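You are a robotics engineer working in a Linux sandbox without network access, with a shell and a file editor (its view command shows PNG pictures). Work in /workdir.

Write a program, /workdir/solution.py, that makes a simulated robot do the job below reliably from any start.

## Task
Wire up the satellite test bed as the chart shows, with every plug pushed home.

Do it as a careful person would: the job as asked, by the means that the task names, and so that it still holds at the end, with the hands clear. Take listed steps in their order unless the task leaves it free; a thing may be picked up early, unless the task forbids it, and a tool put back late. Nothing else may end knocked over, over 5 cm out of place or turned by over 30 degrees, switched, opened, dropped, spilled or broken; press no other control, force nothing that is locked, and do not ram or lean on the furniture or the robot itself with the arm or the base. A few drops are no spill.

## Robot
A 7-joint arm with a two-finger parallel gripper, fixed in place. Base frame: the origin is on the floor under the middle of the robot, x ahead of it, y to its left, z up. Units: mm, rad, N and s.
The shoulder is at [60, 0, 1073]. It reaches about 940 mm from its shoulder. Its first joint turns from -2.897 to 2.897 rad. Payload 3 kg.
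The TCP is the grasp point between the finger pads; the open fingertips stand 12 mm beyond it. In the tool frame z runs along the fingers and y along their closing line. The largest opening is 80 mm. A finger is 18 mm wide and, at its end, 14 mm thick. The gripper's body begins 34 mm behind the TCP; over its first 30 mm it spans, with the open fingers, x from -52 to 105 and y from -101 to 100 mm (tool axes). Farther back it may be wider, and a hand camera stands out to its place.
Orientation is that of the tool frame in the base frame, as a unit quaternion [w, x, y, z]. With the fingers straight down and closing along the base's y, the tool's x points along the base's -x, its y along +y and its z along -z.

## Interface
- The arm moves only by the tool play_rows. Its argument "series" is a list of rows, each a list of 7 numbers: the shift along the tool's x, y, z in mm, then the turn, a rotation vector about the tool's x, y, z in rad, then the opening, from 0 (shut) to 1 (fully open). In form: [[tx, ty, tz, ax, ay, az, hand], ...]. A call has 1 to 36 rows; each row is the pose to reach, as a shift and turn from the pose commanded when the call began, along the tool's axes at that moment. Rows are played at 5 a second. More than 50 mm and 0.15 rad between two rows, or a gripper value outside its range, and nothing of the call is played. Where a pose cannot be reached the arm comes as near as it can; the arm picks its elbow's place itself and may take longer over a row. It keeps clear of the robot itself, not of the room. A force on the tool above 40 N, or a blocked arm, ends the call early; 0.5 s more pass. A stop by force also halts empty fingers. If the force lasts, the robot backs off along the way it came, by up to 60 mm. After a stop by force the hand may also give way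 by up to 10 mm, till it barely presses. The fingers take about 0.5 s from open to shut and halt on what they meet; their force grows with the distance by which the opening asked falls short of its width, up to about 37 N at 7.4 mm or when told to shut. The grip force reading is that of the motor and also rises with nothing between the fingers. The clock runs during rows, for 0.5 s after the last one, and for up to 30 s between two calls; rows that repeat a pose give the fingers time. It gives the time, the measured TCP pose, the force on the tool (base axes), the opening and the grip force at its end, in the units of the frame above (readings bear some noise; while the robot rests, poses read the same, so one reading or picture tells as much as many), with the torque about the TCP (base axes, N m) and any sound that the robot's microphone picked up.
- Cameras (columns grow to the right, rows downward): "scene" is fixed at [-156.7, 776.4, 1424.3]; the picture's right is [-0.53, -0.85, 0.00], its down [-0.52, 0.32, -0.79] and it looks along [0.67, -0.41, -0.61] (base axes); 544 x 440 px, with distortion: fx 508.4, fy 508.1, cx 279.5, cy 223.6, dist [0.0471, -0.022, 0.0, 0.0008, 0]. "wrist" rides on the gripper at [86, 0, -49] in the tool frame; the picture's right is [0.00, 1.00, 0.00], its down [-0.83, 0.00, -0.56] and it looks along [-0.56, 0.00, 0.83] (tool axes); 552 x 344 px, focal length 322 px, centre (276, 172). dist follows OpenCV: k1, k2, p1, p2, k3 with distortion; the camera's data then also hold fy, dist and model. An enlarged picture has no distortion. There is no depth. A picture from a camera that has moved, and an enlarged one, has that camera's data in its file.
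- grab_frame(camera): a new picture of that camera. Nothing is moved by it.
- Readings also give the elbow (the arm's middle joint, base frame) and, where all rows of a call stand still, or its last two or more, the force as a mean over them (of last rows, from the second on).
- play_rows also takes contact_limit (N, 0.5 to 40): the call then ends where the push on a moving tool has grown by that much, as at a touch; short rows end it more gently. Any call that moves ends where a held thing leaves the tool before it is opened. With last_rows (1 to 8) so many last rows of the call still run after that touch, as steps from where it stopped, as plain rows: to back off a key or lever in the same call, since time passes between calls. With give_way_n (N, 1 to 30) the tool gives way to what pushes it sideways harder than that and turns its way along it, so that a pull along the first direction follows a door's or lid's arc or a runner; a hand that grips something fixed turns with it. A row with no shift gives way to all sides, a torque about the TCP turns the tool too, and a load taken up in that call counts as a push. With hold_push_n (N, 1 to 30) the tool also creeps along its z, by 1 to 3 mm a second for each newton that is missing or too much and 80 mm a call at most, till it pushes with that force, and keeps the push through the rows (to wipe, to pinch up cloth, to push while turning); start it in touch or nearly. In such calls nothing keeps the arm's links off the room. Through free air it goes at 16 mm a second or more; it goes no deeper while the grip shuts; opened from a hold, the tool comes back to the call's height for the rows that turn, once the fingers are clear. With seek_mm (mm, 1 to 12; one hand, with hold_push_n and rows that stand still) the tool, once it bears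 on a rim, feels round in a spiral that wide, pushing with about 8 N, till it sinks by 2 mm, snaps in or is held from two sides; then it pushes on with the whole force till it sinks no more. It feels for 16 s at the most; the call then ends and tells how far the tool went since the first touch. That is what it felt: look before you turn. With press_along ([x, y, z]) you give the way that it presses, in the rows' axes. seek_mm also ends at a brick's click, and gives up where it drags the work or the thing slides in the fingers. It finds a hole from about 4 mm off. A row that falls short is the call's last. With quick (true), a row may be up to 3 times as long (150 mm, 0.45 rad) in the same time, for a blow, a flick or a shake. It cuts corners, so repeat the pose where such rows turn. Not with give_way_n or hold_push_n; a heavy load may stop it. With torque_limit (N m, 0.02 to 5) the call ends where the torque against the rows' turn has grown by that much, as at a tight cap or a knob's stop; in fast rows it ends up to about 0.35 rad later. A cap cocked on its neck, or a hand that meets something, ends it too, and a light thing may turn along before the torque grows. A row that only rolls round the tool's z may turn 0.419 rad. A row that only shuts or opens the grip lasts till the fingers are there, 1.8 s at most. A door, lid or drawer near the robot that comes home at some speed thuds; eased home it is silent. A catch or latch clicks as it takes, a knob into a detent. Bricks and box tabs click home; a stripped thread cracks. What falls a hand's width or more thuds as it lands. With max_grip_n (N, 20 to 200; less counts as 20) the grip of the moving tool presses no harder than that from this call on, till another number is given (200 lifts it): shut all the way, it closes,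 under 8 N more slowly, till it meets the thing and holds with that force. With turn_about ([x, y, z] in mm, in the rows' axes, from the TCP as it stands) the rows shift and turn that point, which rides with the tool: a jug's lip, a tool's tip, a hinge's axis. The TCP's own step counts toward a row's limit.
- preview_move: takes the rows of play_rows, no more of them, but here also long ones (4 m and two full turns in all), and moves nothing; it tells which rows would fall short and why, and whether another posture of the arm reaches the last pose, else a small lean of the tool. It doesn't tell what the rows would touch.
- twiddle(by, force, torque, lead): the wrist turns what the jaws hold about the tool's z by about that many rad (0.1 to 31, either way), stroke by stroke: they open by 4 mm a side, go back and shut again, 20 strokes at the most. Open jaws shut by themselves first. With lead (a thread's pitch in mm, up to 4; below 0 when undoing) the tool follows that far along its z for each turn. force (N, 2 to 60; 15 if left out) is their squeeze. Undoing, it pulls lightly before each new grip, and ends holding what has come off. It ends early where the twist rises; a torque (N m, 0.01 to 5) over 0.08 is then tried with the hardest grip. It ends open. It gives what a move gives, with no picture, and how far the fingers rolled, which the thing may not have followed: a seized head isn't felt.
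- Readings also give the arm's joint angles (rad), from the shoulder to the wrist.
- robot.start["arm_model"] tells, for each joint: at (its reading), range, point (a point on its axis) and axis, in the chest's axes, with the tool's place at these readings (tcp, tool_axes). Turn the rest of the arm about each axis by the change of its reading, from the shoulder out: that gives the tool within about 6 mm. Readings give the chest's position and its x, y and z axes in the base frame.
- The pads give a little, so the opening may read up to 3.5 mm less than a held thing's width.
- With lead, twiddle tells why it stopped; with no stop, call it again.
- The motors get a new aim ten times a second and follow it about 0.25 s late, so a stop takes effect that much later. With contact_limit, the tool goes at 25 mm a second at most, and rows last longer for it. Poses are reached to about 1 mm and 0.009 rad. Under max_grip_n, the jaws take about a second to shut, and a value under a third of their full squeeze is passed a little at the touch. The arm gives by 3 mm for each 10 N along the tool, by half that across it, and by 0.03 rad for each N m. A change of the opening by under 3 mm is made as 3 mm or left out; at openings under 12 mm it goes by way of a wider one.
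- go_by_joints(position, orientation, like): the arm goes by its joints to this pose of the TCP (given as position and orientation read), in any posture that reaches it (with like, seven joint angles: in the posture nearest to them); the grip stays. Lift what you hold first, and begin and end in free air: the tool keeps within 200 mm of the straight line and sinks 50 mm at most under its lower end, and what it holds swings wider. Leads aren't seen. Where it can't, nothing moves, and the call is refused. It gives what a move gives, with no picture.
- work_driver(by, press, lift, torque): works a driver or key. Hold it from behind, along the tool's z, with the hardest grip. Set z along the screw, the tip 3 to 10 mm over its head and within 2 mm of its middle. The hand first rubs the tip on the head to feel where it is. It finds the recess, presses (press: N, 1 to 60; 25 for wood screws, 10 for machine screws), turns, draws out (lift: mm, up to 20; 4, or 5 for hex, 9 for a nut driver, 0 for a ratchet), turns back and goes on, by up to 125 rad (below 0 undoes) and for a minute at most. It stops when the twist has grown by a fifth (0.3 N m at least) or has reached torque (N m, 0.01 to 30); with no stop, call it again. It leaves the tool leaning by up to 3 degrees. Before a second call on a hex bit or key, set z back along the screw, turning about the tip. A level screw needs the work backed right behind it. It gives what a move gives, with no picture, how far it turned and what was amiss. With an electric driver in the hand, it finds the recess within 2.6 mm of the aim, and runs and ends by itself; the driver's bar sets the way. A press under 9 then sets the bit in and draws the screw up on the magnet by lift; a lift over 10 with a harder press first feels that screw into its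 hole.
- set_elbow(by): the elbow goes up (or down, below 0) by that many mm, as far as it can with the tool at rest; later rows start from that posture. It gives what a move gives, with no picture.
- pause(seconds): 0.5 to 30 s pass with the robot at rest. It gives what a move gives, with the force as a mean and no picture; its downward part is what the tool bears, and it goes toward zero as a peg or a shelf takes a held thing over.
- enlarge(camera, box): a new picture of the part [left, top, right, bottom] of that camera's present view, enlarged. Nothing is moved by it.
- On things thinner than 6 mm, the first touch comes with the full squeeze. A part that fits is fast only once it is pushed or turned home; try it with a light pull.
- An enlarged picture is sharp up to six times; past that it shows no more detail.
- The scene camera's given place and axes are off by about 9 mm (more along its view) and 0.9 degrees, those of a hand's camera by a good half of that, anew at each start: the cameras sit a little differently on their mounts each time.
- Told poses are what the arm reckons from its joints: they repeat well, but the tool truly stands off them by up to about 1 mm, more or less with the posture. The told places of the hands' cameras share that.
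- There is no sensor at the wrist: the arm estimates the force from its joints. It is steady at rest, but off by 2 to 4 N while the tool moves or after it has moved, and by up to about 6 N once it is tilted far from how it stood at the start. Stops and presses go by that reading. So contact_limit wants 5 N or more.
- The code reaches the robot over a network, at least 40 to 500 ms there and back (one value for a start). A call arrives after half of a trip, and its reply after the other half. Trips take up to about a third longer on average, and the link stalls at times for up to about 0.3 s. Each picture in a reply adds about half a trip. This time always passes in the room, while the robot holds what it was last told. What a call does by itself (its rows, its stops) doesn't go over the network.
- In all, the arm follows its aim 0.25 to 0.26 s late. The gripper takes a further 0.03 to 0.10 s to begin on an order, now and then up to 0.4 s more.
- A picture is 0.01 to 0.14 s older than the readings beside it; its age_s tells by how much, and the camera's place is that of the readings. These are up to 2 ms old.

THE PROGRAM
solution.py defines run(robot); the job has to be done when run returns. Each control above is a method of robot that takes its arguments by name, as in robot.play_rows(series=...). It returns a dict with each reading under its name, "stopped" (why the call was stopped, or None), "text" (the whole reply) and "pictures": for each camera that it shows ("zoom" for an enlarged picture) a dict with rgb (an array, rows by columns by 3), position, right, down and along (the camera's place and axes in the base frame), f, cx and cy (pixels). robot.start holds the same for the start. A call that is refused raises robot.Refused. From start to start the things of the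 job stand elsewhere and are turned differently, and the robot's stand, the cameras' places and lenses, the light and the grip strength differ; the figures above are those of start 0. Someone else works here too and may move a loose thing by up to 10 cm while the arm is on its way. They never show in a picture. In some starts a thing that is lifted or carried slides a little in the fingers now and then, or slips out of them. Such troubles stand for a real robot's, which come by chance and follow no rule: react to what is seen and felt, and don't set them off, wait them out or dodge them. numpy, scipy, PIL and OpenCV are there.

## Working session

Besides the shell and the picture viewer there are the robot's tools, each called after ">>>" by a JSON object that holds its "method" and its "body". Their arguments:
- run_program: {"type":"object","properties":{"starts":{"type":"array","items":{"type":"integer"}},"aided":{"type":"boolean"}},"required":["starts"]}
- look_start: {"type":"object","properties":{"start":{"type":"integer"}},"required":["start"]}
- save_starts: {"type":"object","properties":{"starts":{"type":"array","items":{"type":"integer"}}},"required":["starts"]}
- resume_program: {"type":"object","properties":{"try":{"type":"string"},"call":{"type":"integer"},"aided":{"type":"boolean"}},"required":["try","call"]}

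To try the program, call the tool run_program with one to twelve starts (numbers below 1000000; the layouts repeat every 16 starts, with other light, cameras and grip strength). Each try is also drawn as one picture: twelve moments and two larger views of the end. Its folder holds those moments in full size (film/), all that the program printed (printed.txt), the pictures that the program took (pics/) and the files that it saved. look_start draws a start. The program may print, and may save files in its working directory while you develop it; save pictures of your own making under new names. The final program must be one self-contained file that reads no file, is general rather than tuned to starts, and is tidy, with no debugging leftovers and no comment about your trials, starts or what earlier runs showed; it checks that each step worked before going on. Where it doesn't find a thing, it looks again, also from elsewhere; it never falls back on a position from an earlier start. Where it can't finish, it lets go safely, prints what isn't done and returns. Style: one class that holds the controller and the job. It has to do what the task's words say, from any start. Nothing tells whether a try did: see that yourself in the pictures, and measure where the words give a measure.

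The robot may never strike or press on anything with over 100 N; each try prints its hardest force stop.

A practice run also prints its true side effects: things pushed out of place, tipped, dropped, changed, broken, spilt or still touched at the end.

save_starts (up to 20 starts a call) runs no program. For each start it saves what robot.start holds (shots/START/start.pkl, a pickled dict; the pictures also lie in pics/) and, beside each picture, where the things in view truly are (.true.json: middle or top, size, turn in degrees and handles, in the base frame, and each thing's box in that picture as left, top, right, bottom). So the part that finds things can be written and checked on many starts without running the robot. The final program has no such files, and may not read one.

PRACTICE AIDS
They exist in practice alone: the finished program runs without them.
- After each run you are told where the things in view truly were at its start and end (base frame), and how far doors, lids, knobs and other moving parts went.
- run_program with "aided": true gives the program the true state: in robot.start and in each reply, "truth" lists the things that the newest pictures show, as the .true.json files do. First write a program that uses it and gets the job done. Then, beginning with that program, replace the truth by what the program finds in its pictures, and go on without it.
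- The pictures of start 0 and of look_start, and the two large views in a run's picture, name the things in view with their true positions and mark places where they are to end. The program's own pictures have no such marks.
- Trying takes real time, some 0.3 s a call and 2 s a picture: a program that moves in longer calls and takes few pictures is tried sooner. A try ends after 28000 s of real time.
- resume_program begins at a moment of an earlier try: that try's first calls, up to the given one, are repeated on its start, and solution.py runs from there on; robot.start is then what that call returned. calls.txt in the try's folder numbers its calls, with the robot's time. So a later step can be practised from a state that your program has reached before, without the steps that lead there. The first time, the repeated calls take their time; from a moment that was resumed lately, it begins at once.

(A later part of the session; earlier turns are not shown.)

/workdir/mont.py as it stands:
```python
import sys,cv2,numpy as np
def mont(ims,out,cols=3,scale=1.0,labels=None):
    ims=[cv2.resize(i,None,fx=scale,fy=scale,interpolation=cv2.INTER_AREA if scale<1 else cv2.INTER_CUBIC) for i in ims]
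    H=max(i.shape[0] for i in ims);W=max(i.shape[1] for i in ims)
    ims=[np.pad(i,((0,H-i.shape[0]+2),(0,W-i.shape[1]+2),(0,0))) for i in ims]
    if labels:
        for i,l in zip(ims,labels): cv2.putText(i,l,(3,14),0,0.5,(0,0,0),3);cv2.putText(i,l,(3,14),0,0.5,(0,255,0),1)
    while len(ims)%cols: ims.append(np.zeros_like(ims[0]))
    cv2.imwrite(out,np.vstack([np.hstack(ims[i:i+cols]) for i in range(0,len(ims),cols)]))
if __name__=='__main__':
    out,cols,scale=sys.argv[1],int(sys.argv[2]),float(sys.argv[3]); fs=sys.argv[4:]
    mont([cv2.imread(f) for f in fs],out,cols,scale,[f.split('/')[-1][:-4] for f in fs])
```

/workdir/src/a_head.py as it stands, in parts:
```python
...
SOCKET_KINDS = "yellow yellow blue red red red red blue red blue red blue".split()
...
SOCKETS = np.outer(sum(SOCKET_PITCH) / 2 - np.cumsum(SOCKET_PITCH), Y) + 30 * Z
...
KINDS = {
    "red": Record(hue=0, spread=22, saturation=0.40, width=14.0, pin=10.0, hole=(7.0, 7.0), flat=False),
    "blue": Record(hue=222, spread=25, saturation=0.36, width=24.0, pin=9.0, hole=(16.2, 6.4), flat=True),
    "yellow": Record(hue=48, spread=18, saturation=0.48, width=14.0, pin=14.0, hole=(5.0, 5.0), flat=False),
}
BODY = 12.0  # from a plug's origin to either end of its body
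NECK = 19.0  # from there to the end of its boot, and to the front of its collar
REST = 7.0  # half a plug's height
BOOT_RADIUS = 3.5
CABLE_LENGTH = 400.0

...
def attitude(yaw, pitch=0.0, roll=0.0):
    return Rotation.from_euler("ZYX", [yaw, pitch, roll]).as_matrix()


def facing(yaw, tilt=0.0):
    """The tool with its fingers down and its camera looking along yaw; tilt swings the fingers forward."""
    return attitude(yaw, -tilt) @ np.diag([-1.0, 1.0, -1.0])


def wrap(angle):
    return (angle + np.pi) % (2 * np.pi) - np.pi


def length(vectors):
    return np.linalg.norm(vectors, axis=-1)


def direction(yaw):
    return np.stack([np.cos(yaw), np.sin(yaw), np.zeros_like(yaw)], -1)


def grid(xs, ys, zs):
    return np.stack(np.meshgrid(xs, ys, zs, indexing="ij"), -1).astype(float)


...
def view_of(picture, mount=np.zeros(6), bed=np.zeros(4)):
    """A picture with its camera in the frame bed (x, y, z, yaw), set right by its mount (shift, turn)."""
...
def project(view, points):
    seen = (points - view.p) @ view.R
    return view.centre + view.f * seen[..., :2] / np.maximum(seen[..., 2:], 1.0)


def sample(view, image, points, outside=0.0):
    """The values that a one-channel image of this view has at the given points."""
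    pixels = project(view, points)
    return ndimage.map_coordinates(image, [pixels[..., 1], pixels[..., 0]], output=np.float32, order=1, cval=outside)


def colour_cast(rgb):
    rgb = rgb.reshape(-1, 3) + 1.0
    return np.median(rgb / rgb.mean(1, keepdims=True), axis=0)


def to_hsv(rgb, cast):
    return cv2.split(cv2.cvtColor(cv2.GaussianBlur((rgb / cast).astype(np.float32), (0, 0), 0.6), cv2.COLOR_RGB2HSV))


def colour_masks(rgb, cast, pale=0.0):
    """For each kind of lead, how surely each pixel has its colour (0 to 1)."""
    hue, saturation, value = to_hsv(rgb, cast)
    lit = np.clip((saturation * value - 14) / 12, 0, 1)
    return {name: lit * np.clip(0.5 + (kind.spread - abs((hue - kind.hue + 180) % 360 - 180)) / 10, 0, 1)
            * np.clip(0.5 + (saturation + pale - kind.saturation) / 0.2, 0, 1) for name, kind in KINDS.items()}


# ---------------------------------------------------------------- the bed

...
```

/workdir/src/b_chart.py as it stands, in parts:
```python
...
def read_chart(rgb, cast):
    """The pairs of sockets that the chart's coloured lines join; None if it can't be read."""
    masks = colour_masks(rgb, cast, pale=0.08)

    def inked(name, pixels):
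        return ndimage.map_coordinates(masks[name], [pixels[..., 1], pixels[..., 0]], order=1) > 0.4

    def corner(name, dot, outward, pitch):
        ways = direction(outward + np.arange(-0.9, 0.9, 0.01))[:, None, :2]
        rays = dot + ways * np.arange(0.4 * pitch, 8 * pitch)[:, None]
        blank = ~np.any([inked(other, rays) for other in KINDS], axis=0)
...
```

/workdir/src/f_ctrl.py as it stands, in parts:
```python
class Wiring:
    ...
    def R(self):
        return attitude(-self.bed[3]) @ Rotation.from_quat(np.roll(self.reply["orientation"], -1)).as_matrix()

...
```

View /workdir/v/a.png

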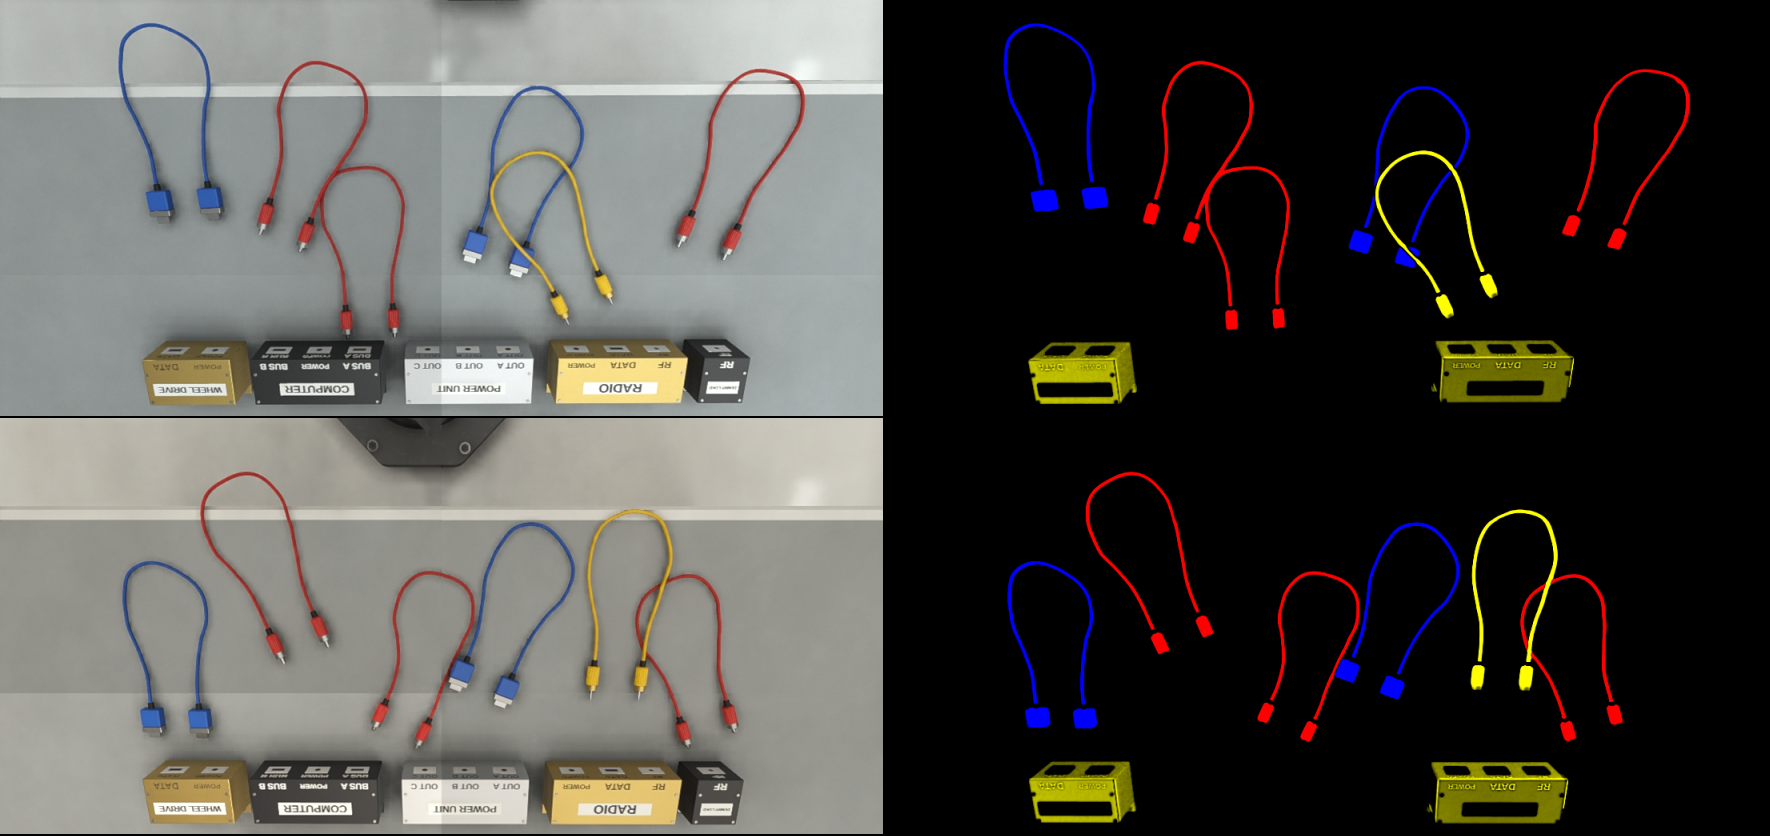

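```bash
cd /workdir && python - <<'EOF'
s=open('src/a_head.py').read()
a=s.index('def colour_masks'); b=s.index('# ---------------------------------------------------------------- the bed')
s=s[:a]+'''def colour_mask(hsv, name, pale=0.0):
    """How surely each pixel has the colour of a kind of lead (0 to 1)."""
    (hue, saturation, value), kind = hsv, KINDS[name]
    return (np.clip((saturation * value - 14) / 12, 0, 1)
            * np.clip(0.5 + (kind.spread - abs((hue - kind.hue + 180) % 360 - 180)) / 10, 0, 1)
            * np.clip(0.5 + (saturation + pale - kind.saturation) / 0.2, 0, 1))


def with_masks(view, cast):
    """Add to a view of the bench where it shows each lead's colour, any of them, and black."""
    hsv = to_hsv(view.rgb, cast)
    rows, columns = np.indices(view.rgb.shape[:2])
    rays = np.dstack([columns - view.centre[0], rows - view.centre[1], np.full(rows.shape, view.f)]) @ view.R.T
    on_boxes = rays[..., 0] * view.p[2] > rays[..., 2] * (view.p[0] + 3)
    view.masks = {name: colour_mask(hsv, name, -0.22 * on_boxes * (name == "yellow")) for name in KINDS}
    view.coloured = np.max(list(view.masks.values()), axis=0)
    bench = ndimage.median_filter(hsv[2][::16, ::16], 13)
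    brightness = hsv[2] / (cv2.resize(bench, rows.shape[::-1]) + 1)
    view.black = np.clip((0.75 - brightness) / 0.3, 0, 1) * (1 - view.coloured)
    return view


'''+s[b:]
open('src/a_head.py','w').write(s)
s=open('src/b_chart.py').read()
s=s.replace("masks = colour_masks(rgb, cast, pale=0.08)","masks = {name: colour_mask(to_hsv(rgb, cast), name, pale=0.08) for name in KINDS}")
open('src/b_chart.py','w').write(s)
EOF
cat > src/c_leads.py <<'EOF'
# ---------------------------------------------------------------- plugs and cables

def new_plug(name, p, R, socket=None):
    return Record(name=name, p=p, R=R, socket=socket)


def seated_plug(socket):
    return new_plug(SOCKET_KINDS[socket], SOCKETS[socket] - NECK * X, np.eye(3), socket)


def heading(plug):
    return np.arctan2(plug.R[1, 0], plug.R[0, 0])


def find_plugs(views, name, places):
    """The plugs of a kind that lie at any of the given places, the surest first."""
    half = KINDS[name].width / 2
    body = grid([-9, -4.5, 0, 4.5, 9], [2.5 - half, 0, half - 2.5], [0]).reshape(-1, 3)
    round_it = np.array([[x, side * y, 0] for side in (-1, 1) for x, y in
                         [(-18, 7), (-8, half + 5), (0, half + 5), (8, half + 5), (17, half), (22, 3)]])
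    boot = grid([-17.5, -16, -14.5], [-1.5, 1.5], [2]).reshape(-1, 3)
    cable = grid([-22, -25, -28], [0], [-0.5]).reshape(-1, 3)
    turns = np.array([attitude(yaw) for yaw in np.arange(-np.pi, np.pi, np.pi / 24)])

    def shown(points, pick):
        return np.mean([sample(view, pick(view), points).mean(-1) for view in views], axis=0)

    def own(view):
        return view.masks[name]

    places = places[shown(places[:, None] + grid([-4, 0, 4], [-4, 0, 4], [0]).reshape(-1, 3), own) > 0.45]
    body, round_it, boot, cable = (places[:, None, None] + part @ turns.swapaxes(1, 2)
                                   for part in (body, round_it, boot, cable))
    filled = (shown(body, own) + shown(body, lambda view: view.coloured)) / 2
    scores = (filled - 0.4 * shown(round_it, own) + 0.4 * shown(boot, lambda view: view.black)
              + 0.15 * shown(cable, own)) * (filled > 0.72)
    plugs = []
    while scores.size and scores.max() > 0.95:
        k, turn = np.unravel_index(scores.argmax(), scores.shape)
        plugs.append(new_plug(name, places[k], turns[turn]))
        plugs[-1].score = scores.max()
        scores[length(places - places[k]) < half + 7] = 0
    return plugs


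def body_corners(name):
    """The corners of a plug's coloured body."""
    turn = np.arange(0, 2 * np.pi, np.pi / 10) + np.pi / 20
    ring = np.c_[0 * turn, np.cos(turn), np.sin(turn)]
    if KINDS[name].flat:
        core, profile = np.sign(ring) * [0, 10.5, 5.5], [(-12, 0.2), (-11.3, 1.35), (-10.5, 1.5), (11.3, 1.45), (12, 0.2)]
    else:
        core, profile = 0, [(-12, 5.2), (-9.8, 6.9), (11, 6.9), (12, 6.2)]
    return np.vstack([core + radius * ring + x * X for x, radius in profile])


def outline(view, plug, reach):
    """Points of the plug's body on its outline in a view, the outline's normals, and where it is seen along them."""
    corners = body_corners(plug.name)
    pixels = project(view, plug.p + corners @ plug.R.T)
    hull = cv2.convexHull(pixels.astype(np.float32), returnPoints=False)[:, 0]
    edges = np.roll(pixels[hull], -1, 0) - pixels[hull]
    run = np.r_[0, np.cumsum(length(edges))]
    part, edge = np.modf(np.interp(np.arange(0.5, 100) * run[-1] / 100, run, np.arange(len(run))))
    edge = edge.astype(int)
    points = corners[hull[edge]] + part[:, None] * (np.roll(corners[hull], -1, 0) - corners[hull])[edge]
    normals = (edges[:, ::-1] * [1, -1] / length(edges)[:, None])[edge]
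    steps = np.linspace(-reach, reach, 41) * view.f / length(plug.p - view.p)
    lines = project(view, plug.p + points @ plug.R.T)[:, None] + steps[:, None] * normals[:, None]
    own, coloured = (ndimage.map_coordinates(mask, [lines[..., 1], lines[..., 0]], order=1, cval=1.0)
                     for mask in (view.masks[plug.name], view.coloured))
    clear = (own[:, :3].min(1) > 0.6) & (coloured[:, -3:].max(1) < 0.4) & ((coloured - own).max(1) < 0.4)
    crossing = lines[np.arange(len(lines)), np.argmax(own < 0.5, axis=1)]
    return points[clear], normals[clear], (crossing * normals).sum(1)[clear]


def fit_plug(views, plug):
    """The plug, moved so that its outline fits all views, and the share of the outline that does."""
    for reach in (5.0, 4.0, 3.0, 2.0, 1.5):
        outlines = [outline(view, plug, reach) for view in views]
        start = np.r_[plug.p, Rotation.from_matrix(plug.R).as_euler("ZYX"), 0.0]

        def misfit(x):
            errors = [(project(view, x[:3] + points @ attitude(*x[3:6]).T) * normals).sum(1) + x[6] - seen
                      for view, (points, normals, seen) in zip(views, outlines)]
            return np.r_[np.concatenate(errors), (x - start) * [0.1, 0.1, 0.1, 1, 1, 1 if KINDS[plug.name].flat else 1e3, 1]]

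        fit = least_squares(misfit, start, x_scale=[1, 1, 1, 0.05, 0.05, 0.05, 1], loss="cauchy", f_scale=reach / 2)
        plug = new_plug(plug.name, fit.x[:3], attitude(*fit.x[3:6]), plug.socket)
    return plug, np.sum(abs(fit.fun[:-7]) < 1.5) / (100 * len(views))


def cable_points(views, plug):
    """Points on the cables round a plug, but for the stretch that leaves its own boot."""
    axes = attitude(heading(plug))
    local = grid(np.arange(-64, 65, 2), np.arange(-40, 41, 2), np.arange(-4, 56, 1.5))
    space = plug.p * [1, 1, 0] + local @ axes.T
    found = []
    for name in KINDS:
        ridge = np.ones(space.shape[:3])
        for view in views:
            blurred = cv2.GaussianBlur(view.masks[name], (0, 0), 1.3 * view.f / length(plug.p - view.p))
            seen = sample(view, blurred, space, outside=0.7)
            ridge *= seen * (seen > 0.5)
        points = space[(ridge > 0.5) & (ridge == ndimage.maximum_filter1d(ridge, 7, axis=2))]
        if name == plug.name:
            x, y, z = ((points - plug.p) @ plug.R).T
            body = (x > -17) & (x < 24) & (abs(y) < KINDS[name].width / 2 + 2.5)
            points = points[~(body | (x < 0) & (abs(y) < 5) & (z < 5))]
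        found.append(points)
    return np.vstack(found)


def trace(view, plug, others):
    """Follow the cable from a plug; for each other plug, how badly it would do as the cable's far end."""
    def root(end):
        rays = end.p - np.outer([NECK, NECK + 6], end.R[:, 0]) - view.p
        near, far = view.p + rays * (4 - view.p[2]) / rays[:, 2:]
        return near, np.arctan2(*(far - near)[1::-1])

    support = np.maximum(view.masks[plug.name], 0.6 * np.maximum(view.coloured, view.black))
    support = np.minimum(1, 1.2 * cv2.GaussianBlur(support, (0, 0), 1.0))
    step, bends = 6.0, np.array([-0.6, -0.4, -0.25, -0.14, -0.06, 0, 0.06, 0.14, 0.25, 0.4, 0.6])
    goals = [root(other) for other in others]
    at, way = (np.array([start]) for start in root(plug))
    cost, best = np.zeros(1), np.full(len(others), 40.0)
    runs = np.zeros(len(others))
    for run in np.arange(step, CABLE_LENGTH + 80, step):
        way = np.add.outer(way, bends).ravel()
        at = np.repeat(at, len(bends), 0) + step * direction(way)
        seen = sample(view, support, np.array([at, at - step / 2 * direction(way)]), outside=0.6).mean(0)
        cost = np.add.outer(cost, 3 * bends ** 2).ravel() + 1.5 * (1 - seen)
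        order = np.argsort(cost)
        cells = np.c_[at[:, :2] / 1.5, wrap(way) / 0.15].round() @ [1e6, 1e2, 1]
        keep = order[np.sort(np.unique(cells[order], return_index=True)[1])[:700]]
        at, way, cost = at[keep], way[keep], cost[keep]
        for k, (goal, leaving) in enumerate(goals):
            arrival = cost + (length(at - goal) / 5) ** 2 + (wrap(way - leaving - np.pi) / 0.6) ** 2
            c = arrival.min() + ((run - CABLE_LENGTH) / LW) ** 2
            if c < best[k]: best[k] = c; runs[k] = run
    trace.runs = runs
    return best


EOF
cat > t2.py <<'EOF'
import pickle,time
for f in ('a_head','b_chart','c_leads'): exec(open(f'src/{f}.py').read())
np.set_printoptions(precision=1,suppress=True,linewidth=200,legacy='1.25')
LW=200
for s in (3,10,12,0):
    D=pickle.load(open(f'runs/008_start{s}/D.pkl','rb')); rgb=D['over']['rgb']
    cast=colour_cast(rgb[:400]); t=time.time(); v=with_masks(view_of(D['over'],D['mount'],D['bed']),cast)
    places=grid(np.arange(-330,-8,2),np.arange(-560,560,2),[REST]).reshape(-1,3)
    for name in KINDS:
        P=find_plugs([v],name,places); P.sort(key=lambda p:-p.p[1]); o=[]
        for p in P:
            k,q,yaw=min(D['T'],key=lambda t:length(t[1]-p.p)); c=trace(v,p,P); j=c.argmin()
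            o.append('%.2f %.0fmm %.0fd ->%d %.0f/%.0f L%.0f'%(p.score,length(q-p.p),np.degrees(wrap(heading(p)-yaw)),j,c[j],np.sort(c)[1],trace.runs[j]))
        print(name,' | '.join(o))
    print('t',time.time()-t)
    for k,p,yaw,pics in D['close']:
        t=time.time(); V=[with_masks(view_of(x,D['mount'],D['bed']),cast) for x in pics]
        P=find_plugs(V,k,(p*[1,1,0]+grid(np.arange(-20,21,2),np.arange(-20,21,2),[REST])).reshape(-1,3))
        q,sh=fit_plug(V,P[0]); C=cable_points(V,q)
        print(' ',k,len(P),'%.2f %.2f'%(P[0].score,sh),(q.p-p)@attitude(yaw),'z %.1f'%q.p[2],np.degrees(Rotation.from_matrix(q.R).as_euler('ZYX')-[yaw,0,0]),len(C),np.percentile(C[:,2],[10,50,90]) if len(C) else '','%.1fs'%(time.time()-t))
EOF
python t2.py
```

```text
red 1.55 2mm -6d ->1 2/23 L402 | 1.55 4mm 1d ->0 2/24 L402 | 1.55 5mm -2d ->4 2/3 L294 | 1.55 5mm -1d ->2 2/9 L402 | 1.55 4mm 1d ->2 2/2 L294 | 1.54 3mm -0d ->4 2/24 L402
blue 1.35 4mm 3d ->1 6/24 L402 | 1.55 5mm 3d ->0 6/24 L402 | 1.55 65mm 22d ->3 3/24 L402 | 1.54 123mm 22d ->2 3/23 L402
yellow 1.51 5mm -4d ->1 2/23 L402 | 1.53 5mm 3d ->0 2/24 L402
t 3.1111934185028076
  red 1 1.45 0.85 [0.3 1.4 0.1] z 6.7 [0.1 0.  0. ] 0  0.3s
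  yellow 1 1.43 0.73 [2.5 1.5 0.2] z 6.8 [ 0.1 -0.3 -0. ] 0  0.3s
  blue 1 1.29 0.74 [0.5 1.8 0.1] z 6.7 [ 0.1  0.  -0.2] 61 [ 9.5 15.5 18.5] 0.3s
  red 1 1.47 0.85 [1.4 2.3 0.6] z 7.2 [ 0.  -0.1  0. ] 0  0.3s
  red 1 1.46 0.85 [0.9 1.9 0.7] z 7.3 [0.1 1.2 0. ] 82 [ 2.  26.  40.9] 0.3s
  red 1 1.47 0.85 [1.1 1.5 0.2] z 6.8 [ 0.6 -0.1  0. ] 0  0.2s
red 1.51 2mm 0d ->1 4/23 L408 | 1.50 1mm 0d ->0 4/23 L408 | 1.51 2mm 2d ->3 3/23 L402 | 1.54 2mm 2d ->2 3/24 L402 | 1.55 0mm 2d ->5 2/24 L402 | 1.55 2mm 2d ->4 2/24 L402
blue 1.55 2mm -2d ->1 3/24 L402 | 1.55 2mm -2d ->0 2/24 L402 | 1.54 141mm -20d ->3 3/23 L408 | 1.54 190mm -20d ->2 3/23 L408
yellow 1.54 2mm 1d ->1 2/23 L402 | 1.53 1mm 2d ->0 2/24 L402
t 2.970858335494995
  red 1 1.52 0.85 [ 1.  -0.6 -0.4] z 6.7 [-0.2 -0.3  0. ] 0  0.2s
  yellow 1 1.48 0.73 [ 1.6 -0.6 -0.3] z 6.8 [ 0.4 -0.2  0. ] 0  0.3s
  blue 1 1.53 0.87 [ 1.3 -1.5 -0. ] z 7.1 [0.  1.  0.1] 0  0.3s
  red 1 1.55 0.86 [ 1.  -1.4 -0.1] z 7.0 [-0.1 -0.2 -0. ] 0  0.2s
  red 1 1.52 0.85 [ 0.5 -0.5  0. ] z 7.1 [0.2 0.  0. ] 0  0.2s
  red 1 1.53 0.86 [ 0.7 -0.3 -0.3] z 6.8 [ 0.1 -0.  -0. ] 0  0.2s
red 1.54 2mm -3d ->1 2/24 L402 | 1.52 3mm -3d ->0 3/23 L402 | 1.55 2mm -0d ->3 3/24 L402 | 1.55 2mm -0d ->2 2/24 L402 | 1.53 2mm -2d ->5 2/24 L408 | 1.54 2mm 5d ->4 2/24 L408
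blue 1.54 2mm -5d ->1 2/23 L402 | 1.55 1mm 3d ->0 2/24 L402 | 1.47 104mm -17d ->3 3/23 L402 | 1.55 146mm -25d ->2 4/23 L402
yellow 1.50 1mm -3d ->1 3/23 L402 | 1.51 3mm 4d ->0 3/24 L402
t 2.7548604011535645
  red 1 1.44 0.83 [ 0.4 -0.6 -0.8] z 6.7 [-0.1 -0.3 -0. ] 5 [33.5 38.  43.4] 0.2s
  yellow 1 1.37 0.72 [ 1.4  0.5 -0.4] z 7.0 [ 0.2 -0.4 -0. ] 0  0.2s
  blue 1 1.42 0.91 [ 1.4 -0.1 -0.7] z 6.8 [-0.5 -0.2 -0. ] 27 [2. 2. 2.] 0.3s
  red 1 1.42 0.83 [ 1.1  0.1 -0.5] z 7.0 [-0.3 -0.1 -0. ] 0  0.2s
  red 1 1.46 0.83 [ 0.9 -0.2 -0.8] z 6.7 [ 0.1 -0.2 -0. ] 0  0.2s
  red 1 1.50 0.81 [ 1.7  0.3 -0.9] z 6.6 [-0.1  0.1  0. ] 8 [27.1 32.  35.9] 0.2s
red 1.54 3mm 6d ->1 2/24 L408 | 1.54 2mm -2d ->0 3/23 L408 | 1.54 2mm -3d ->5 2/2 L270 | 1.55 3mm 4d ->2 3/5 L402 | 1.54 2mm -0d ->5 2/4 L402 | 1.48 2mm -0d ->2 2/2 L270
blue 1.55 2mm -2d ->1 2/24 L402 | 1.55 2mm -2d ->0 3/24 L402 | 1.54 170mm 15d ->3 2/23 L408 | 1.55 215mm 7d ->2 2/23 L408
yellow 1.50 2mm -0d ->1 2/24 L402 | 1.53 3mm -0d ->0 2/23 L402
t 2.8118574619293213
  red 1 1.53 0.85 [ 1.8 -0.4  1.1] z 6.7 [-0.3 -0.4  0. ] 0  0.2s
  yellow 1 1.48 0.72 [ 1.9 -1.   1.4] z 7.0 [ 0.5 -0.1  0. ] 0  0.3s
  blue 1 1.51 0.80 [ 2.  -0.5  1.1] z 6.7 [-0.3  0.2  0.3] 2 [23.1 23.8 24.4] 0.3s
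  red 1 1.52 0.85 [ 1.1 -0.4  1.7] z 7.3 [-0.  -0.1  0. ] 0  0.2s
  red 1 1.50 0.85 [ 1.2 -0.3  1.4] z 7.0 [ 0.  -0.1 -0. ] 134 [ 0.5  5.  50. ] 0.2s
  red 1 1.45 0.70 [ 1.9 -0.6  1.3] z 6.9 [-0.1 -0.3  0. ] 64 [-2.5  2.  45.1] 0.2s
```

```bash
cd /workdir && python - <<'EOF'
s=open('src/c_leads.py').read()
a=s.index('def trace(')
s=s[:a]+'''def fit_boot(view, plug):
    """How far the plug is off its supposed pose (forward, up, pitch), by its black boot; None if that isn't seen."""
    turn = np.linspace(-1, 1, 11)
    arcs = [(-BODY, BOOT_RADIUS + 0.4, 1.35, 1), (-BODY, BOOT_RADIUS - 0.4, 1.35, 0),
            (-NECK, CABLE_RADIUS + 0.4, 1.0, 0), (-NECK, CABLE_RADIUS - 0.4, 1.0, 1)]
    points = np.vstack([np.c_[0 * turn + x, r * np.sin(span * turn), r * np.cos(span * turn)] for x, r, span, _ in arcs])
    coloured = np.repeat([arc[3] for arc in arcs], len(turn))
    mask = (view.masks[plug.name] > 0.5).astype(np.float32)
    mask = cv2.GaussianBlur(mask, (0, 0), 0.3 * view.f / length(plug.p - view.p))

    def misfit(x):
        moved = points @ attitude(0, x[2]).T + np.multiply.outer(x[0], X) + np.multiply.outer(x[1], Z)
        return sample(view, mask, plug.p + moved @ plug.R.T, outside=0.5) - coloured

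    forward, up = np.mgrid[-8:9, -7:7.1:0.25].reshape(2, -1, 1)
    pitches = np.arange(-0.4, 0.41, 0.04)
    k, i = divmod(np.argmin([(misfit([forward, up, pitch]) ** 2).sum(1) for pitch in pitches]), len(up))
    fit = least_squares(misfit, [forward[i, 0], up[i, 0], pitches[k]], x_scale=[1, 1, 0.05])
    return fit.x if np.mean(fit.fun ** 2) < 0.06 else None


def trace(view, plug, others):
    """Follow the cable from a plug; for each other plug, how badly it would do as the far end, and the way there."""
    def root(end):
        rays = end.p - np.outer([NECK, NECK + 6], end.R[:, 0]) - view.p
        near, far = view.p + rays * (4 - view.p[2]) / rays[:, 2:]
        return near, np.arctan2(*(far - near)[1::-1])

    support = np.maximum(view.masks[plug.name], 0.6 * np.maximum(view.coloured, view.black))
    support = np.minimum(1, 1.2 * cv2.GaussianBlur(support, (0, 0), 1.0))
    step, bends = 6.0, np.array([-0.6, -0.4, -0.25, -0.14, -0.06, 0, 0.06, 0.14, 0.25, 0.4, 0.6])
    goals = [root(other) for other in others]
    at, way = (np.array([start]) for start in root(plug))
    cost, paths, best = np.zeros(1), at[:, None], [(60.0, None)] * len(others)
    for run in np.arange(step, CABLE_LENGTH + 60, step):
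        way = np.add.outer(way, bends).ravel()
        at = np.repeat(at, len(bends), 0) + step * direction(way)
        seen = sample(view, support, np.array([at, at - step / 2 * direction(way)]), outside=0.6).mean(0)
        cost = np.add.outer(cost, 3 * bends ** 2).ravel() + 1.5 * (1 - seen)
        order = np.argsort(cost)
        cells = np.c_[at[:, :2] / 1.5, wrap(way) / 0.15].round() @ [1e6, 1e2, 1]
        keep = order[np.sort(np.unique(cells[order], return_index=True)[1])[:700]]
        at, way, cost = at[keep], way[keep], cost[keep]
        paths = np.concatenate([paths[keep // len(bends)], at[:, None]], axis=1)
        for k, (goal, leaving) in enumerate(goals):
            arrival = (cost + (length(at - goal) / 6) ** 2 + (wrap(way - leaving - np.pi) / 0.6) ** 2
                       + ((run - CABLE_LENGTH) / 20) ** 2)
            if arrival.min() < best[k][0]:
                best[k] = arrival.min(), paths[arrival.argmin()]
    return best


'''
open('src/c_leads.py','w').write(s)
s=open('src/a_head.py').read()
s=s.replace("CABLE_LENGTH = 400.0","CABLE_RADIUS = 2.0\nCABLE_LENGTH = 403.0")
open('src/a_head.py','w').write(s)
EOF
cat > t3.py <<'EOF'
import pickle,time
for f in ('a_head','b_chart','c_leads'): exec(open(f'src/{f}.py').read().replace("return fit.x if np.mean","return np.r_[fit.x[:2],np.degrees(fit.x[2]),fit.x[1]-29*fit.x[2],100*np.mean(fit.fun**2)] if 1 or np.mean"))
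np.set_printoptions(precision=2,suppress=True,linewidth=200,legacy='1.25')
D=pickle.load(open('runs/008_start0/D.pkl','rb')); cast=colour_cast(D['over']['rgb'][:400]); bed=D['bed']; A=attitude(bed[3])
L=pickle.load(open('runs/007_start0/log.pkl','rb'))
for e in L:
    if e['name'].endswith('_0') or e['name'][2:] in ('t10','t11','t12','t3'): continue
    k={'b':'blue','y':'yellow','a':'red'}[e['name'][0]]
    v=with_masks(view_of(e['pic'],D['mount'],bed),cast); p=(e['p']-bed[:3])@A; R=A.T@e['R']
    plug=new_plug(k,p+R@[0,0,8.1],R@facing(0,0.25).T); t=time.time()
    print(e['name'],fit_boot(v,plug),end=' | ' if not e['name'].endswith('13') else '\n')
print(time.time()-t)
EOF
python t3.py
```

```text
b_1 [ 7.06 -0.23 -4.58  2.09  0.47] | b_t0 [ 8.13  0.   -6.82  3.45  1.1 ] | b_t1 [ 7.   -0.26 -4.59  2.06  0.7 ] | b_t2 [ 8.06  0.22 -6.82  3.67  0.6 ] | b_t4 [ 7.    0.   -6.88  3.48  0.93] | b_t5 [ 6.   -0.   -6.88  3.48  0.55] | b_t6 [ 7.76  0.26 -8.87  4.75  0.56] | b_t7 [ 7.    0.5  -9.17  5.14  0.84] | b_t8 [ 4.61  0.39 -7.05  3.96  0.43] | b_t9 [ 7.18 -0.26 -7.06  3.31  0.8 ] | b_t13 [ 7.92 -0.25 -6.99  3.29  0.67]
b5 [-8.    6.5  13.75 -0.46 23.86] | y_1 [ 5.96 -0.49 -2.42  0.74  0.56] | y_t0 [ 2.02  1.01 -4.51  3.29  0.44] | y_t1 [ 5.    0.5  -6.88  3.99  0.88] | y_t2 [ 2.18  0.98 -4.71  3.37  0.55] | y_t4 [ 4.75  0.2  -6.67  3.58  0.92] | y_t5 [ -0.     1.5  -11.3    7.23   0.6 ] | y_t6 [ -3.98   2.5  -18.32  11.77   0.51] | y_t7 [ -2.85   1.11 -29.44  16.02   8.83] | y_t8 [ -5.58  -3.95 -11.49   1.86   8.11] | y_t9 [  2.03  -5.37 -18.85   4.16   9.92] | y_t13 [ 8.01  5.02  4.64  2.67 22.35]
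y5 [-7.    6.25 13.75 -0.71 23.86] | a_1 [ 4.95  0.99 -4.48  3.26  0.37] | a_t0 [10.02  0.18 -7.95  4.21  1.44] | a_t1 [ 6.99  0.93 -6.79  4.37  0.65] | a_t2 [ 5.11  1.33 -6.49  4.62  0.51] | a_t4 [ 2.81  0.83 -4.67  3.19  0.42] | a_t5 [ 3.15  1.67 -6.73  5.07  0.56] | a_t6 [ 1.05  1.72 -4.79  4.14  0.32] | a_t7 [ 0.99  0.99 -0.05  1.02  0.31] | a_t8 [ 0.11  1.73 -2.52  3.    0.27] | a_t9 [ 5.04  0.51 -4.59  2.83  0.77] | a_t13 [ 0.95  1.47 -2.16  2.56  0.26]
a5 [-8.    6.5  13.75 -0.46 23.86] | 0.06853723526000977
```

```bash
cd /workdir && cat > t3.py <<'EOF'
import pickle,time
for f in ('a_head','b_chart','c_leads'): exec(open(f'src/{f}.py').read())
from mont import mont
np.set_printoptions(precision=2,suppress=True,linewidth=200,legacy='1.25')
D=pickle.load(open('runs/008_start0/D.pkl','rb')); cast=colour_cast(D['over']['rgb'][:400]); bed=D['bed']; A=attitude(bed[3])
L=pickle.load(open('runs/007_start0/log.pkl','rb'))
BOOT_RADIUS,CABLE_RADIUS=3.5,2.2
def fit_boot(view, plug):
    turn = np.r_[np.linspace(-1.45, 1.45, 25), np.linspace(-1.3, 1.3, 15)]
    on_boot = np.arange(len(turn)) < 25
    spokes = np.c_[0 * turn, np.sin(turn), np.cos(turn)]
    rims = np.where(on_boot[:, None], BOOT_RADIUS * spokes - BODY * X, CABLE_RADIUS * spokes - NECK * X)
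    to_colour = np.where(on_boot[:, None], spokes, -spokes)
    chroma = cv2.GaussianBlur(np.ptp(view.rgb, axis=2).astype(np.float32), (0, 0), 1.0)

    def placed(points, x):
        return plug.p + (points @ attitude(0, x[2]).T + np.multiply.outer(x[0], X) + np.multiply.outer(x[1], Z)) @ plug.R.T

    def contrast(x):
        inner, outer = (sample(view, view.masks[plug.name], placed(rims + side * to_colour, x), 0.5) for side in (-0.5, 0.3))
        return (outer - inner).mean(-1)

    forward, up = np.mgrid[-8:9, -7:7.1:0.25].reshape(2, -1, 1)
    pitches = np.arange(-0.4, 0.41, 0.04)
    k, i = divmod(np.argmax([contrast([forward, up, pitch]) for pitch in pitches]), len(up))
    off = np.array([forward[i, 0], up[i, 0], pitches[k]])
    steps = np.linspace(-0.6, 0.6, 61)
    for _ in range(3):
        profiles = sample(view, chroma, placed(rims[:, None] + steps[:, None] * to_colour[:, None], off))
        dark = profiles < (profiles[:, :8] + profiles[:, -8:]).mean(1, keepdims=True) / 2
        seen = project(view, placed(rims + 1.2 * (dark.mean(1, keepdims=True) - 0.5) * to_colour, off))
        normals = project(view, placed(rims + to_colour, off)) - project(view, placed(rims, off))
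        normals /= length(normals)[:, None] ** 2
        fit = least_squares(lambda x: ((project(view, placed(rims, x)) - seen) * normals).sum(1), off, x_scale=[1, 1, 0.05], loss="soft_l1", f_scale=0.2)
        off = fit.x
    im=view.rgb[:,:,::-1].copy()
    for u in seen: cv2.circle(im,tuple(np.int32(u.round())),1,(0,255,0),-1)
    for u in project(view,placed(np.vstack([rims,body_corners(plug.name)[:40]]),off)): cv2.circle(im,tuple(np.int32(u.round())),1,(255,255,255),-1)
    ims.append(im[40:,80:500])
    return np.r_[off[:2],np.degrees(off[2]),off[1]-29*off[2],contrast(off)]
ims=[]
for e in L:
    if e['name'][2:] not in ('1','t0','t1','t2','t3','t4','t5','t6'): continue
    k={'b':'blue','y':'yellow','a':'red'}[e['name'][0]]
    v=with_masks(view_of(e['pic'],D['mount'],bed),cast); p=(e['p']-bed[:3])@A; R=A.T@e['R']
    plug=new_plug(k,p+R@[0,0,8.1],R@facing(0,0.25).T); t=time.time()
    print(e['name'],fit_boot(v,plug),end=' | ' if not e['name'].endswith('6') else '\n')
mont(ims[::8],'v/a.png',3,1)
EOF
python t3.py
```

```text
b_1 [ 6.11  0.94 -8.14  5.06  1.  ] | b_t0 [ 10.28   0.35 -10.97   5.9    1.  ] | b_t1 [ 8.49  0.6  -9.8   5.56  1.  ] | b_t2 [  9.1    0.86 -10.77   6.31   1.  ] | b_t3 [ 5.91  1.13 -8.26  5.31  1.  ] | b_t4 [  8.52   1.06 -12.79   7.54   1.  ] | b_t5 [  4.86   1.3  -10.66   6.7    1.  ] | b_t6 [  7.01   1.3  -12.28   7.51   1.  ]
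y_1 [ 6.95  0.58 -7.71  4.48  1.  ] | y_t0 [ 2.27  1.44 -6.74  4.85  0.94] | y_t1 [ 6.71  0.68 -9.84  5.66  0.92] | y_t2 [ 3.26  1.3  -7.45  5.07  0.93] | y_t3 [ 5.95  0.45 -8.41  4.71  0.91] | y_t4 [ 6.09  0.42 -9.37  5.17  0.92] | y_t5 [  1.02   2.08 -15.03   9.68   0.95] | y_t6 [ -3.08   3.21 -22.93  14.81   0.95]
a_1 [ 4.81  1.72 -7.46  5.49  1.  ] | a_t0 [ 11.57   0.57 -11.6    6.44   0.96] | a_t1 [ 7.19  1.57 -9.77  6.51  1.  ] | a_t2 [ 4.9   2.02 -9.2   6.68  1.  ] | a_t3 [ 1.62  1.81 -5.76  4.73  1.  ] | a_t4 [ 2.9   1.89 -9.05  6.47  1.  ] | a_t5 [ 3.57  2.11 -9.29  6.82  1.  ] | a_t6 [ 1.57  2.38 -8.2   6.53  1.  ]
```

View /workdir/v/a.png

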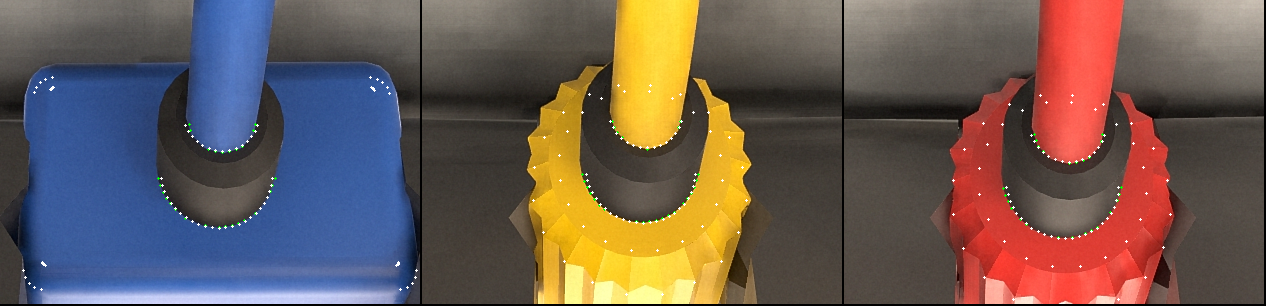

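```bash
cd /workdir && python - <<'EOF'
s=open('src/c_leads.py').read()
a=s.index('def fit_boot('); b=s.index('def trace(')
s=s[:a]+'''def boot_place(view, plug):
    """Where the foot of a held plug's black boot is, in the plug's supposed frame; None if it isn't seen."""
    fine = 0.05
    face = grid([-BODY], np.arange(-6, 6.01, fine), np.arange(-3, 9, fine))[0]
    points = plug.p + face @ plug.R.T
    chroma = np.ptp(view.rgb, axis=2).astype(np.float32)
    chroma = ndimage.gaussian_filter(sample(view, chroma, points, outside=np.nan), 2)
    middle = len(face) // 2
    rise = np.nan_to_num(np.gradient(chroma[middle - 8:middle + 9].mean(0)))
    foot = rise.argmax()
    if rise[foot] < 4 or foot < 4 / fine:
        return None
    slope = np.gradient(chroma[:, foot - round(4 / fine):foot - round(2.5 / fine)].mean(1))
    flanks = [np.maximum(0, side - side.max() / 3) for side in (-slope, slope)]
    if not min(flank.max() for flank in flanks) > 1:
        return None
    left, right = (np.average(face[:, 0, 1], weights=flank) for flank in flanks)
    if abs(right - left - 2 * BOOT_RADIUS) > 1.5:
        return None
    return (view.p + (points[middle, foot] - view.p) * 2 * BOOT_RADIUS / (right - left) - plug.p) @ plug.R


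'''+s[b:]
open('src/c_leads.py','w').write(s)
EOF
cat > t3.py <<'EOF'
import pickle,time
for f in ('a_head','b_chart','c_leads'): exec(open(f'src/{f}.py').read())
np.set_printoptions(precision=2,suppress=True,linewidth=200,legacy='1.25')
D=pickle.load(open('runs/008_start0/D.pkl','rb')); cast=colour_cast(D['over']['rgb'][:400]); bed=D['bed']; A=attitude(bed[3])
L=pickle.load(open('runs/007_start0/log.pkl','rb'))
for e in L:
    if e['name'][2:] not in ('0','1','t0','t1','t2','t3','t4','t5','t6','t7'): continue
    k={'b':'blue','y':'yellow','a':'red'}[e['name'][0]]
    v=with_masks(view_of(e['pic'],D['mount'],bed),cast); p=(e['p']-bed[:3])@A; R=A.T@e['R']
    plug=new_plug(k,p+R@[0,0,8.1],R@facing(0,0.25).T); q=boot_place(v,plug)
    print(e['name'],q if q is None else q[::2],end=' | ' if not e['name'].endswith('7') else '\n')
EOF
python t3.py
```

```text
b_0 [-13.21   4.65] | b_1 [-13.23   4.66] | b_t0 [-13.65   4.68] | b_t1 [-13.33   4.64] | b_t2 [-13.35   4.84] | b_t3 [-13.35   4.79] | b_t4 [-12.96   4.38] | b_t5 [-13.19   4.1 ] | b_t6 [-12.92   4.32] | b_t7 [-13.18   4.3 ]
y_0 None | y_1 None | y_t0 [-15.23   5.  ] | y_t1 None | y_t2 [-15.16   4.98] | y_t3 [-3.01  1.09] | y_t4 [-11.56   3.42] | y_t5 [-14.6   3.3] | y_t6 None | y_t7 None
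a_0 None | a_1 None | a_t0 None | a_t1 None | a_t2 [-17.58   6.35] | a_t3 [-16.1    5.57] | a_t4 [-19.42   6.3 ] | a_t5 [-16.98   5.93] | a_t6 [-17.27   5.97] | a_t7 [-16.97   6.2 ]
```

```bash
cd /workdir && python - <<'EOF'
s=open('src/c_leads.py').read()
a=s.index('def boot_place('); b=s.index('def trace(')
s=s[:a]+'''def boot_place(view, plug):
    """Where the foot of a plug's black boot is seen, in the plug's supposed frame; None if it isn't."""
    chroma = cv2.GaussianBlur(np.ptp(view.rgb, axis=2).astype(np.float32), (0, 0), 1.0)

    def edge(start, way, across, span):
        """The first step from colour to black along a line on the body's rear face."""
        steps = np.arange(0, span, 0.05)
        band = plug.p + (start + np.outer(steps, way)[:, None] + np.outer(np.linspace(-0.6, 0.6, 13), across)) @ plug.R.T
        level = sample(view, chroma, band).mean(1)
        coloured = np.maximum.accumulate(level * (sample(view, view.masks[plug.name], band).mean(1) > 0.5))
        black = np.flatnonzero(level < 0.35 * coloured)
        if not len(black):
            return np.full(3, np.nan)
        fall = np.maximum(1e-6, -np.gradient(level)) ** 2 * (abs(steps - steps[black[0]]) < 0.5)
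        return start + np.average(steps, weights=fall) * way

    foot = edge(10 * Z - BODY * X, -Z, Y, 11)
    if np.isnan(foot[0]):
        return None
    left, right = (edge(foot - (BOOT_RADIUS - 0.3) * Z + side * 5.5 * Y, -side * Y, Z, 4) for side in (1, -1))
    scale = 2 * BOOT_RADIUS / length(left - right)
    eye = (view.p - plug.p) @ plug.R
    return eye + (foot - eye) * scale if 0.85 < scale < 1.15 else None


'''+s[b:]
open('src/c_leads.py','w').write(s)
EOF
python t3.py
```

```text
b_0 [-12.96   4.57] | b_1 [-12.96   4.57] | b_t0 [-13.27   4.59] | b_t1 [-13.01   4.54] | b_t2 [-13.02   4.76] | b_t3 [-13.04   4.71] | b_t4 [-12.67   4.3 ] | b_t5 [-12.89   4.03] | b_t6 [-12.74   4.25] | b_t7 [-12.92   4.23]
y_0 [-13.92   4.37] | y_1 [-13.25   4.64] | y_t0 [-13.15   4.39] | y_t1 [-13.42   4.26] | y_t2 [-13.47   4.46] | y_t3 [-13.2   4.1] | y_t4 [-13.94   4.1 ] | y_t5 [-14.37   3.23] | y_t6 [-15.48   1.78] | y_t7 None
a_0 [-14.27   5.34] | a_1 [-13.75   5.32] | a_t0 [-14.11   5.2 ] | a_t1 [-14.55   5.55] | a_t2 [-14.98   5.62] | a_t3 [-15.67   5.47] | a_t4 [-15.68   5.2 ] | a_t5 [-15.89   5.59] | a_t6 [-15.8    5.53] | a_t7 [-16.47   6.07]
```

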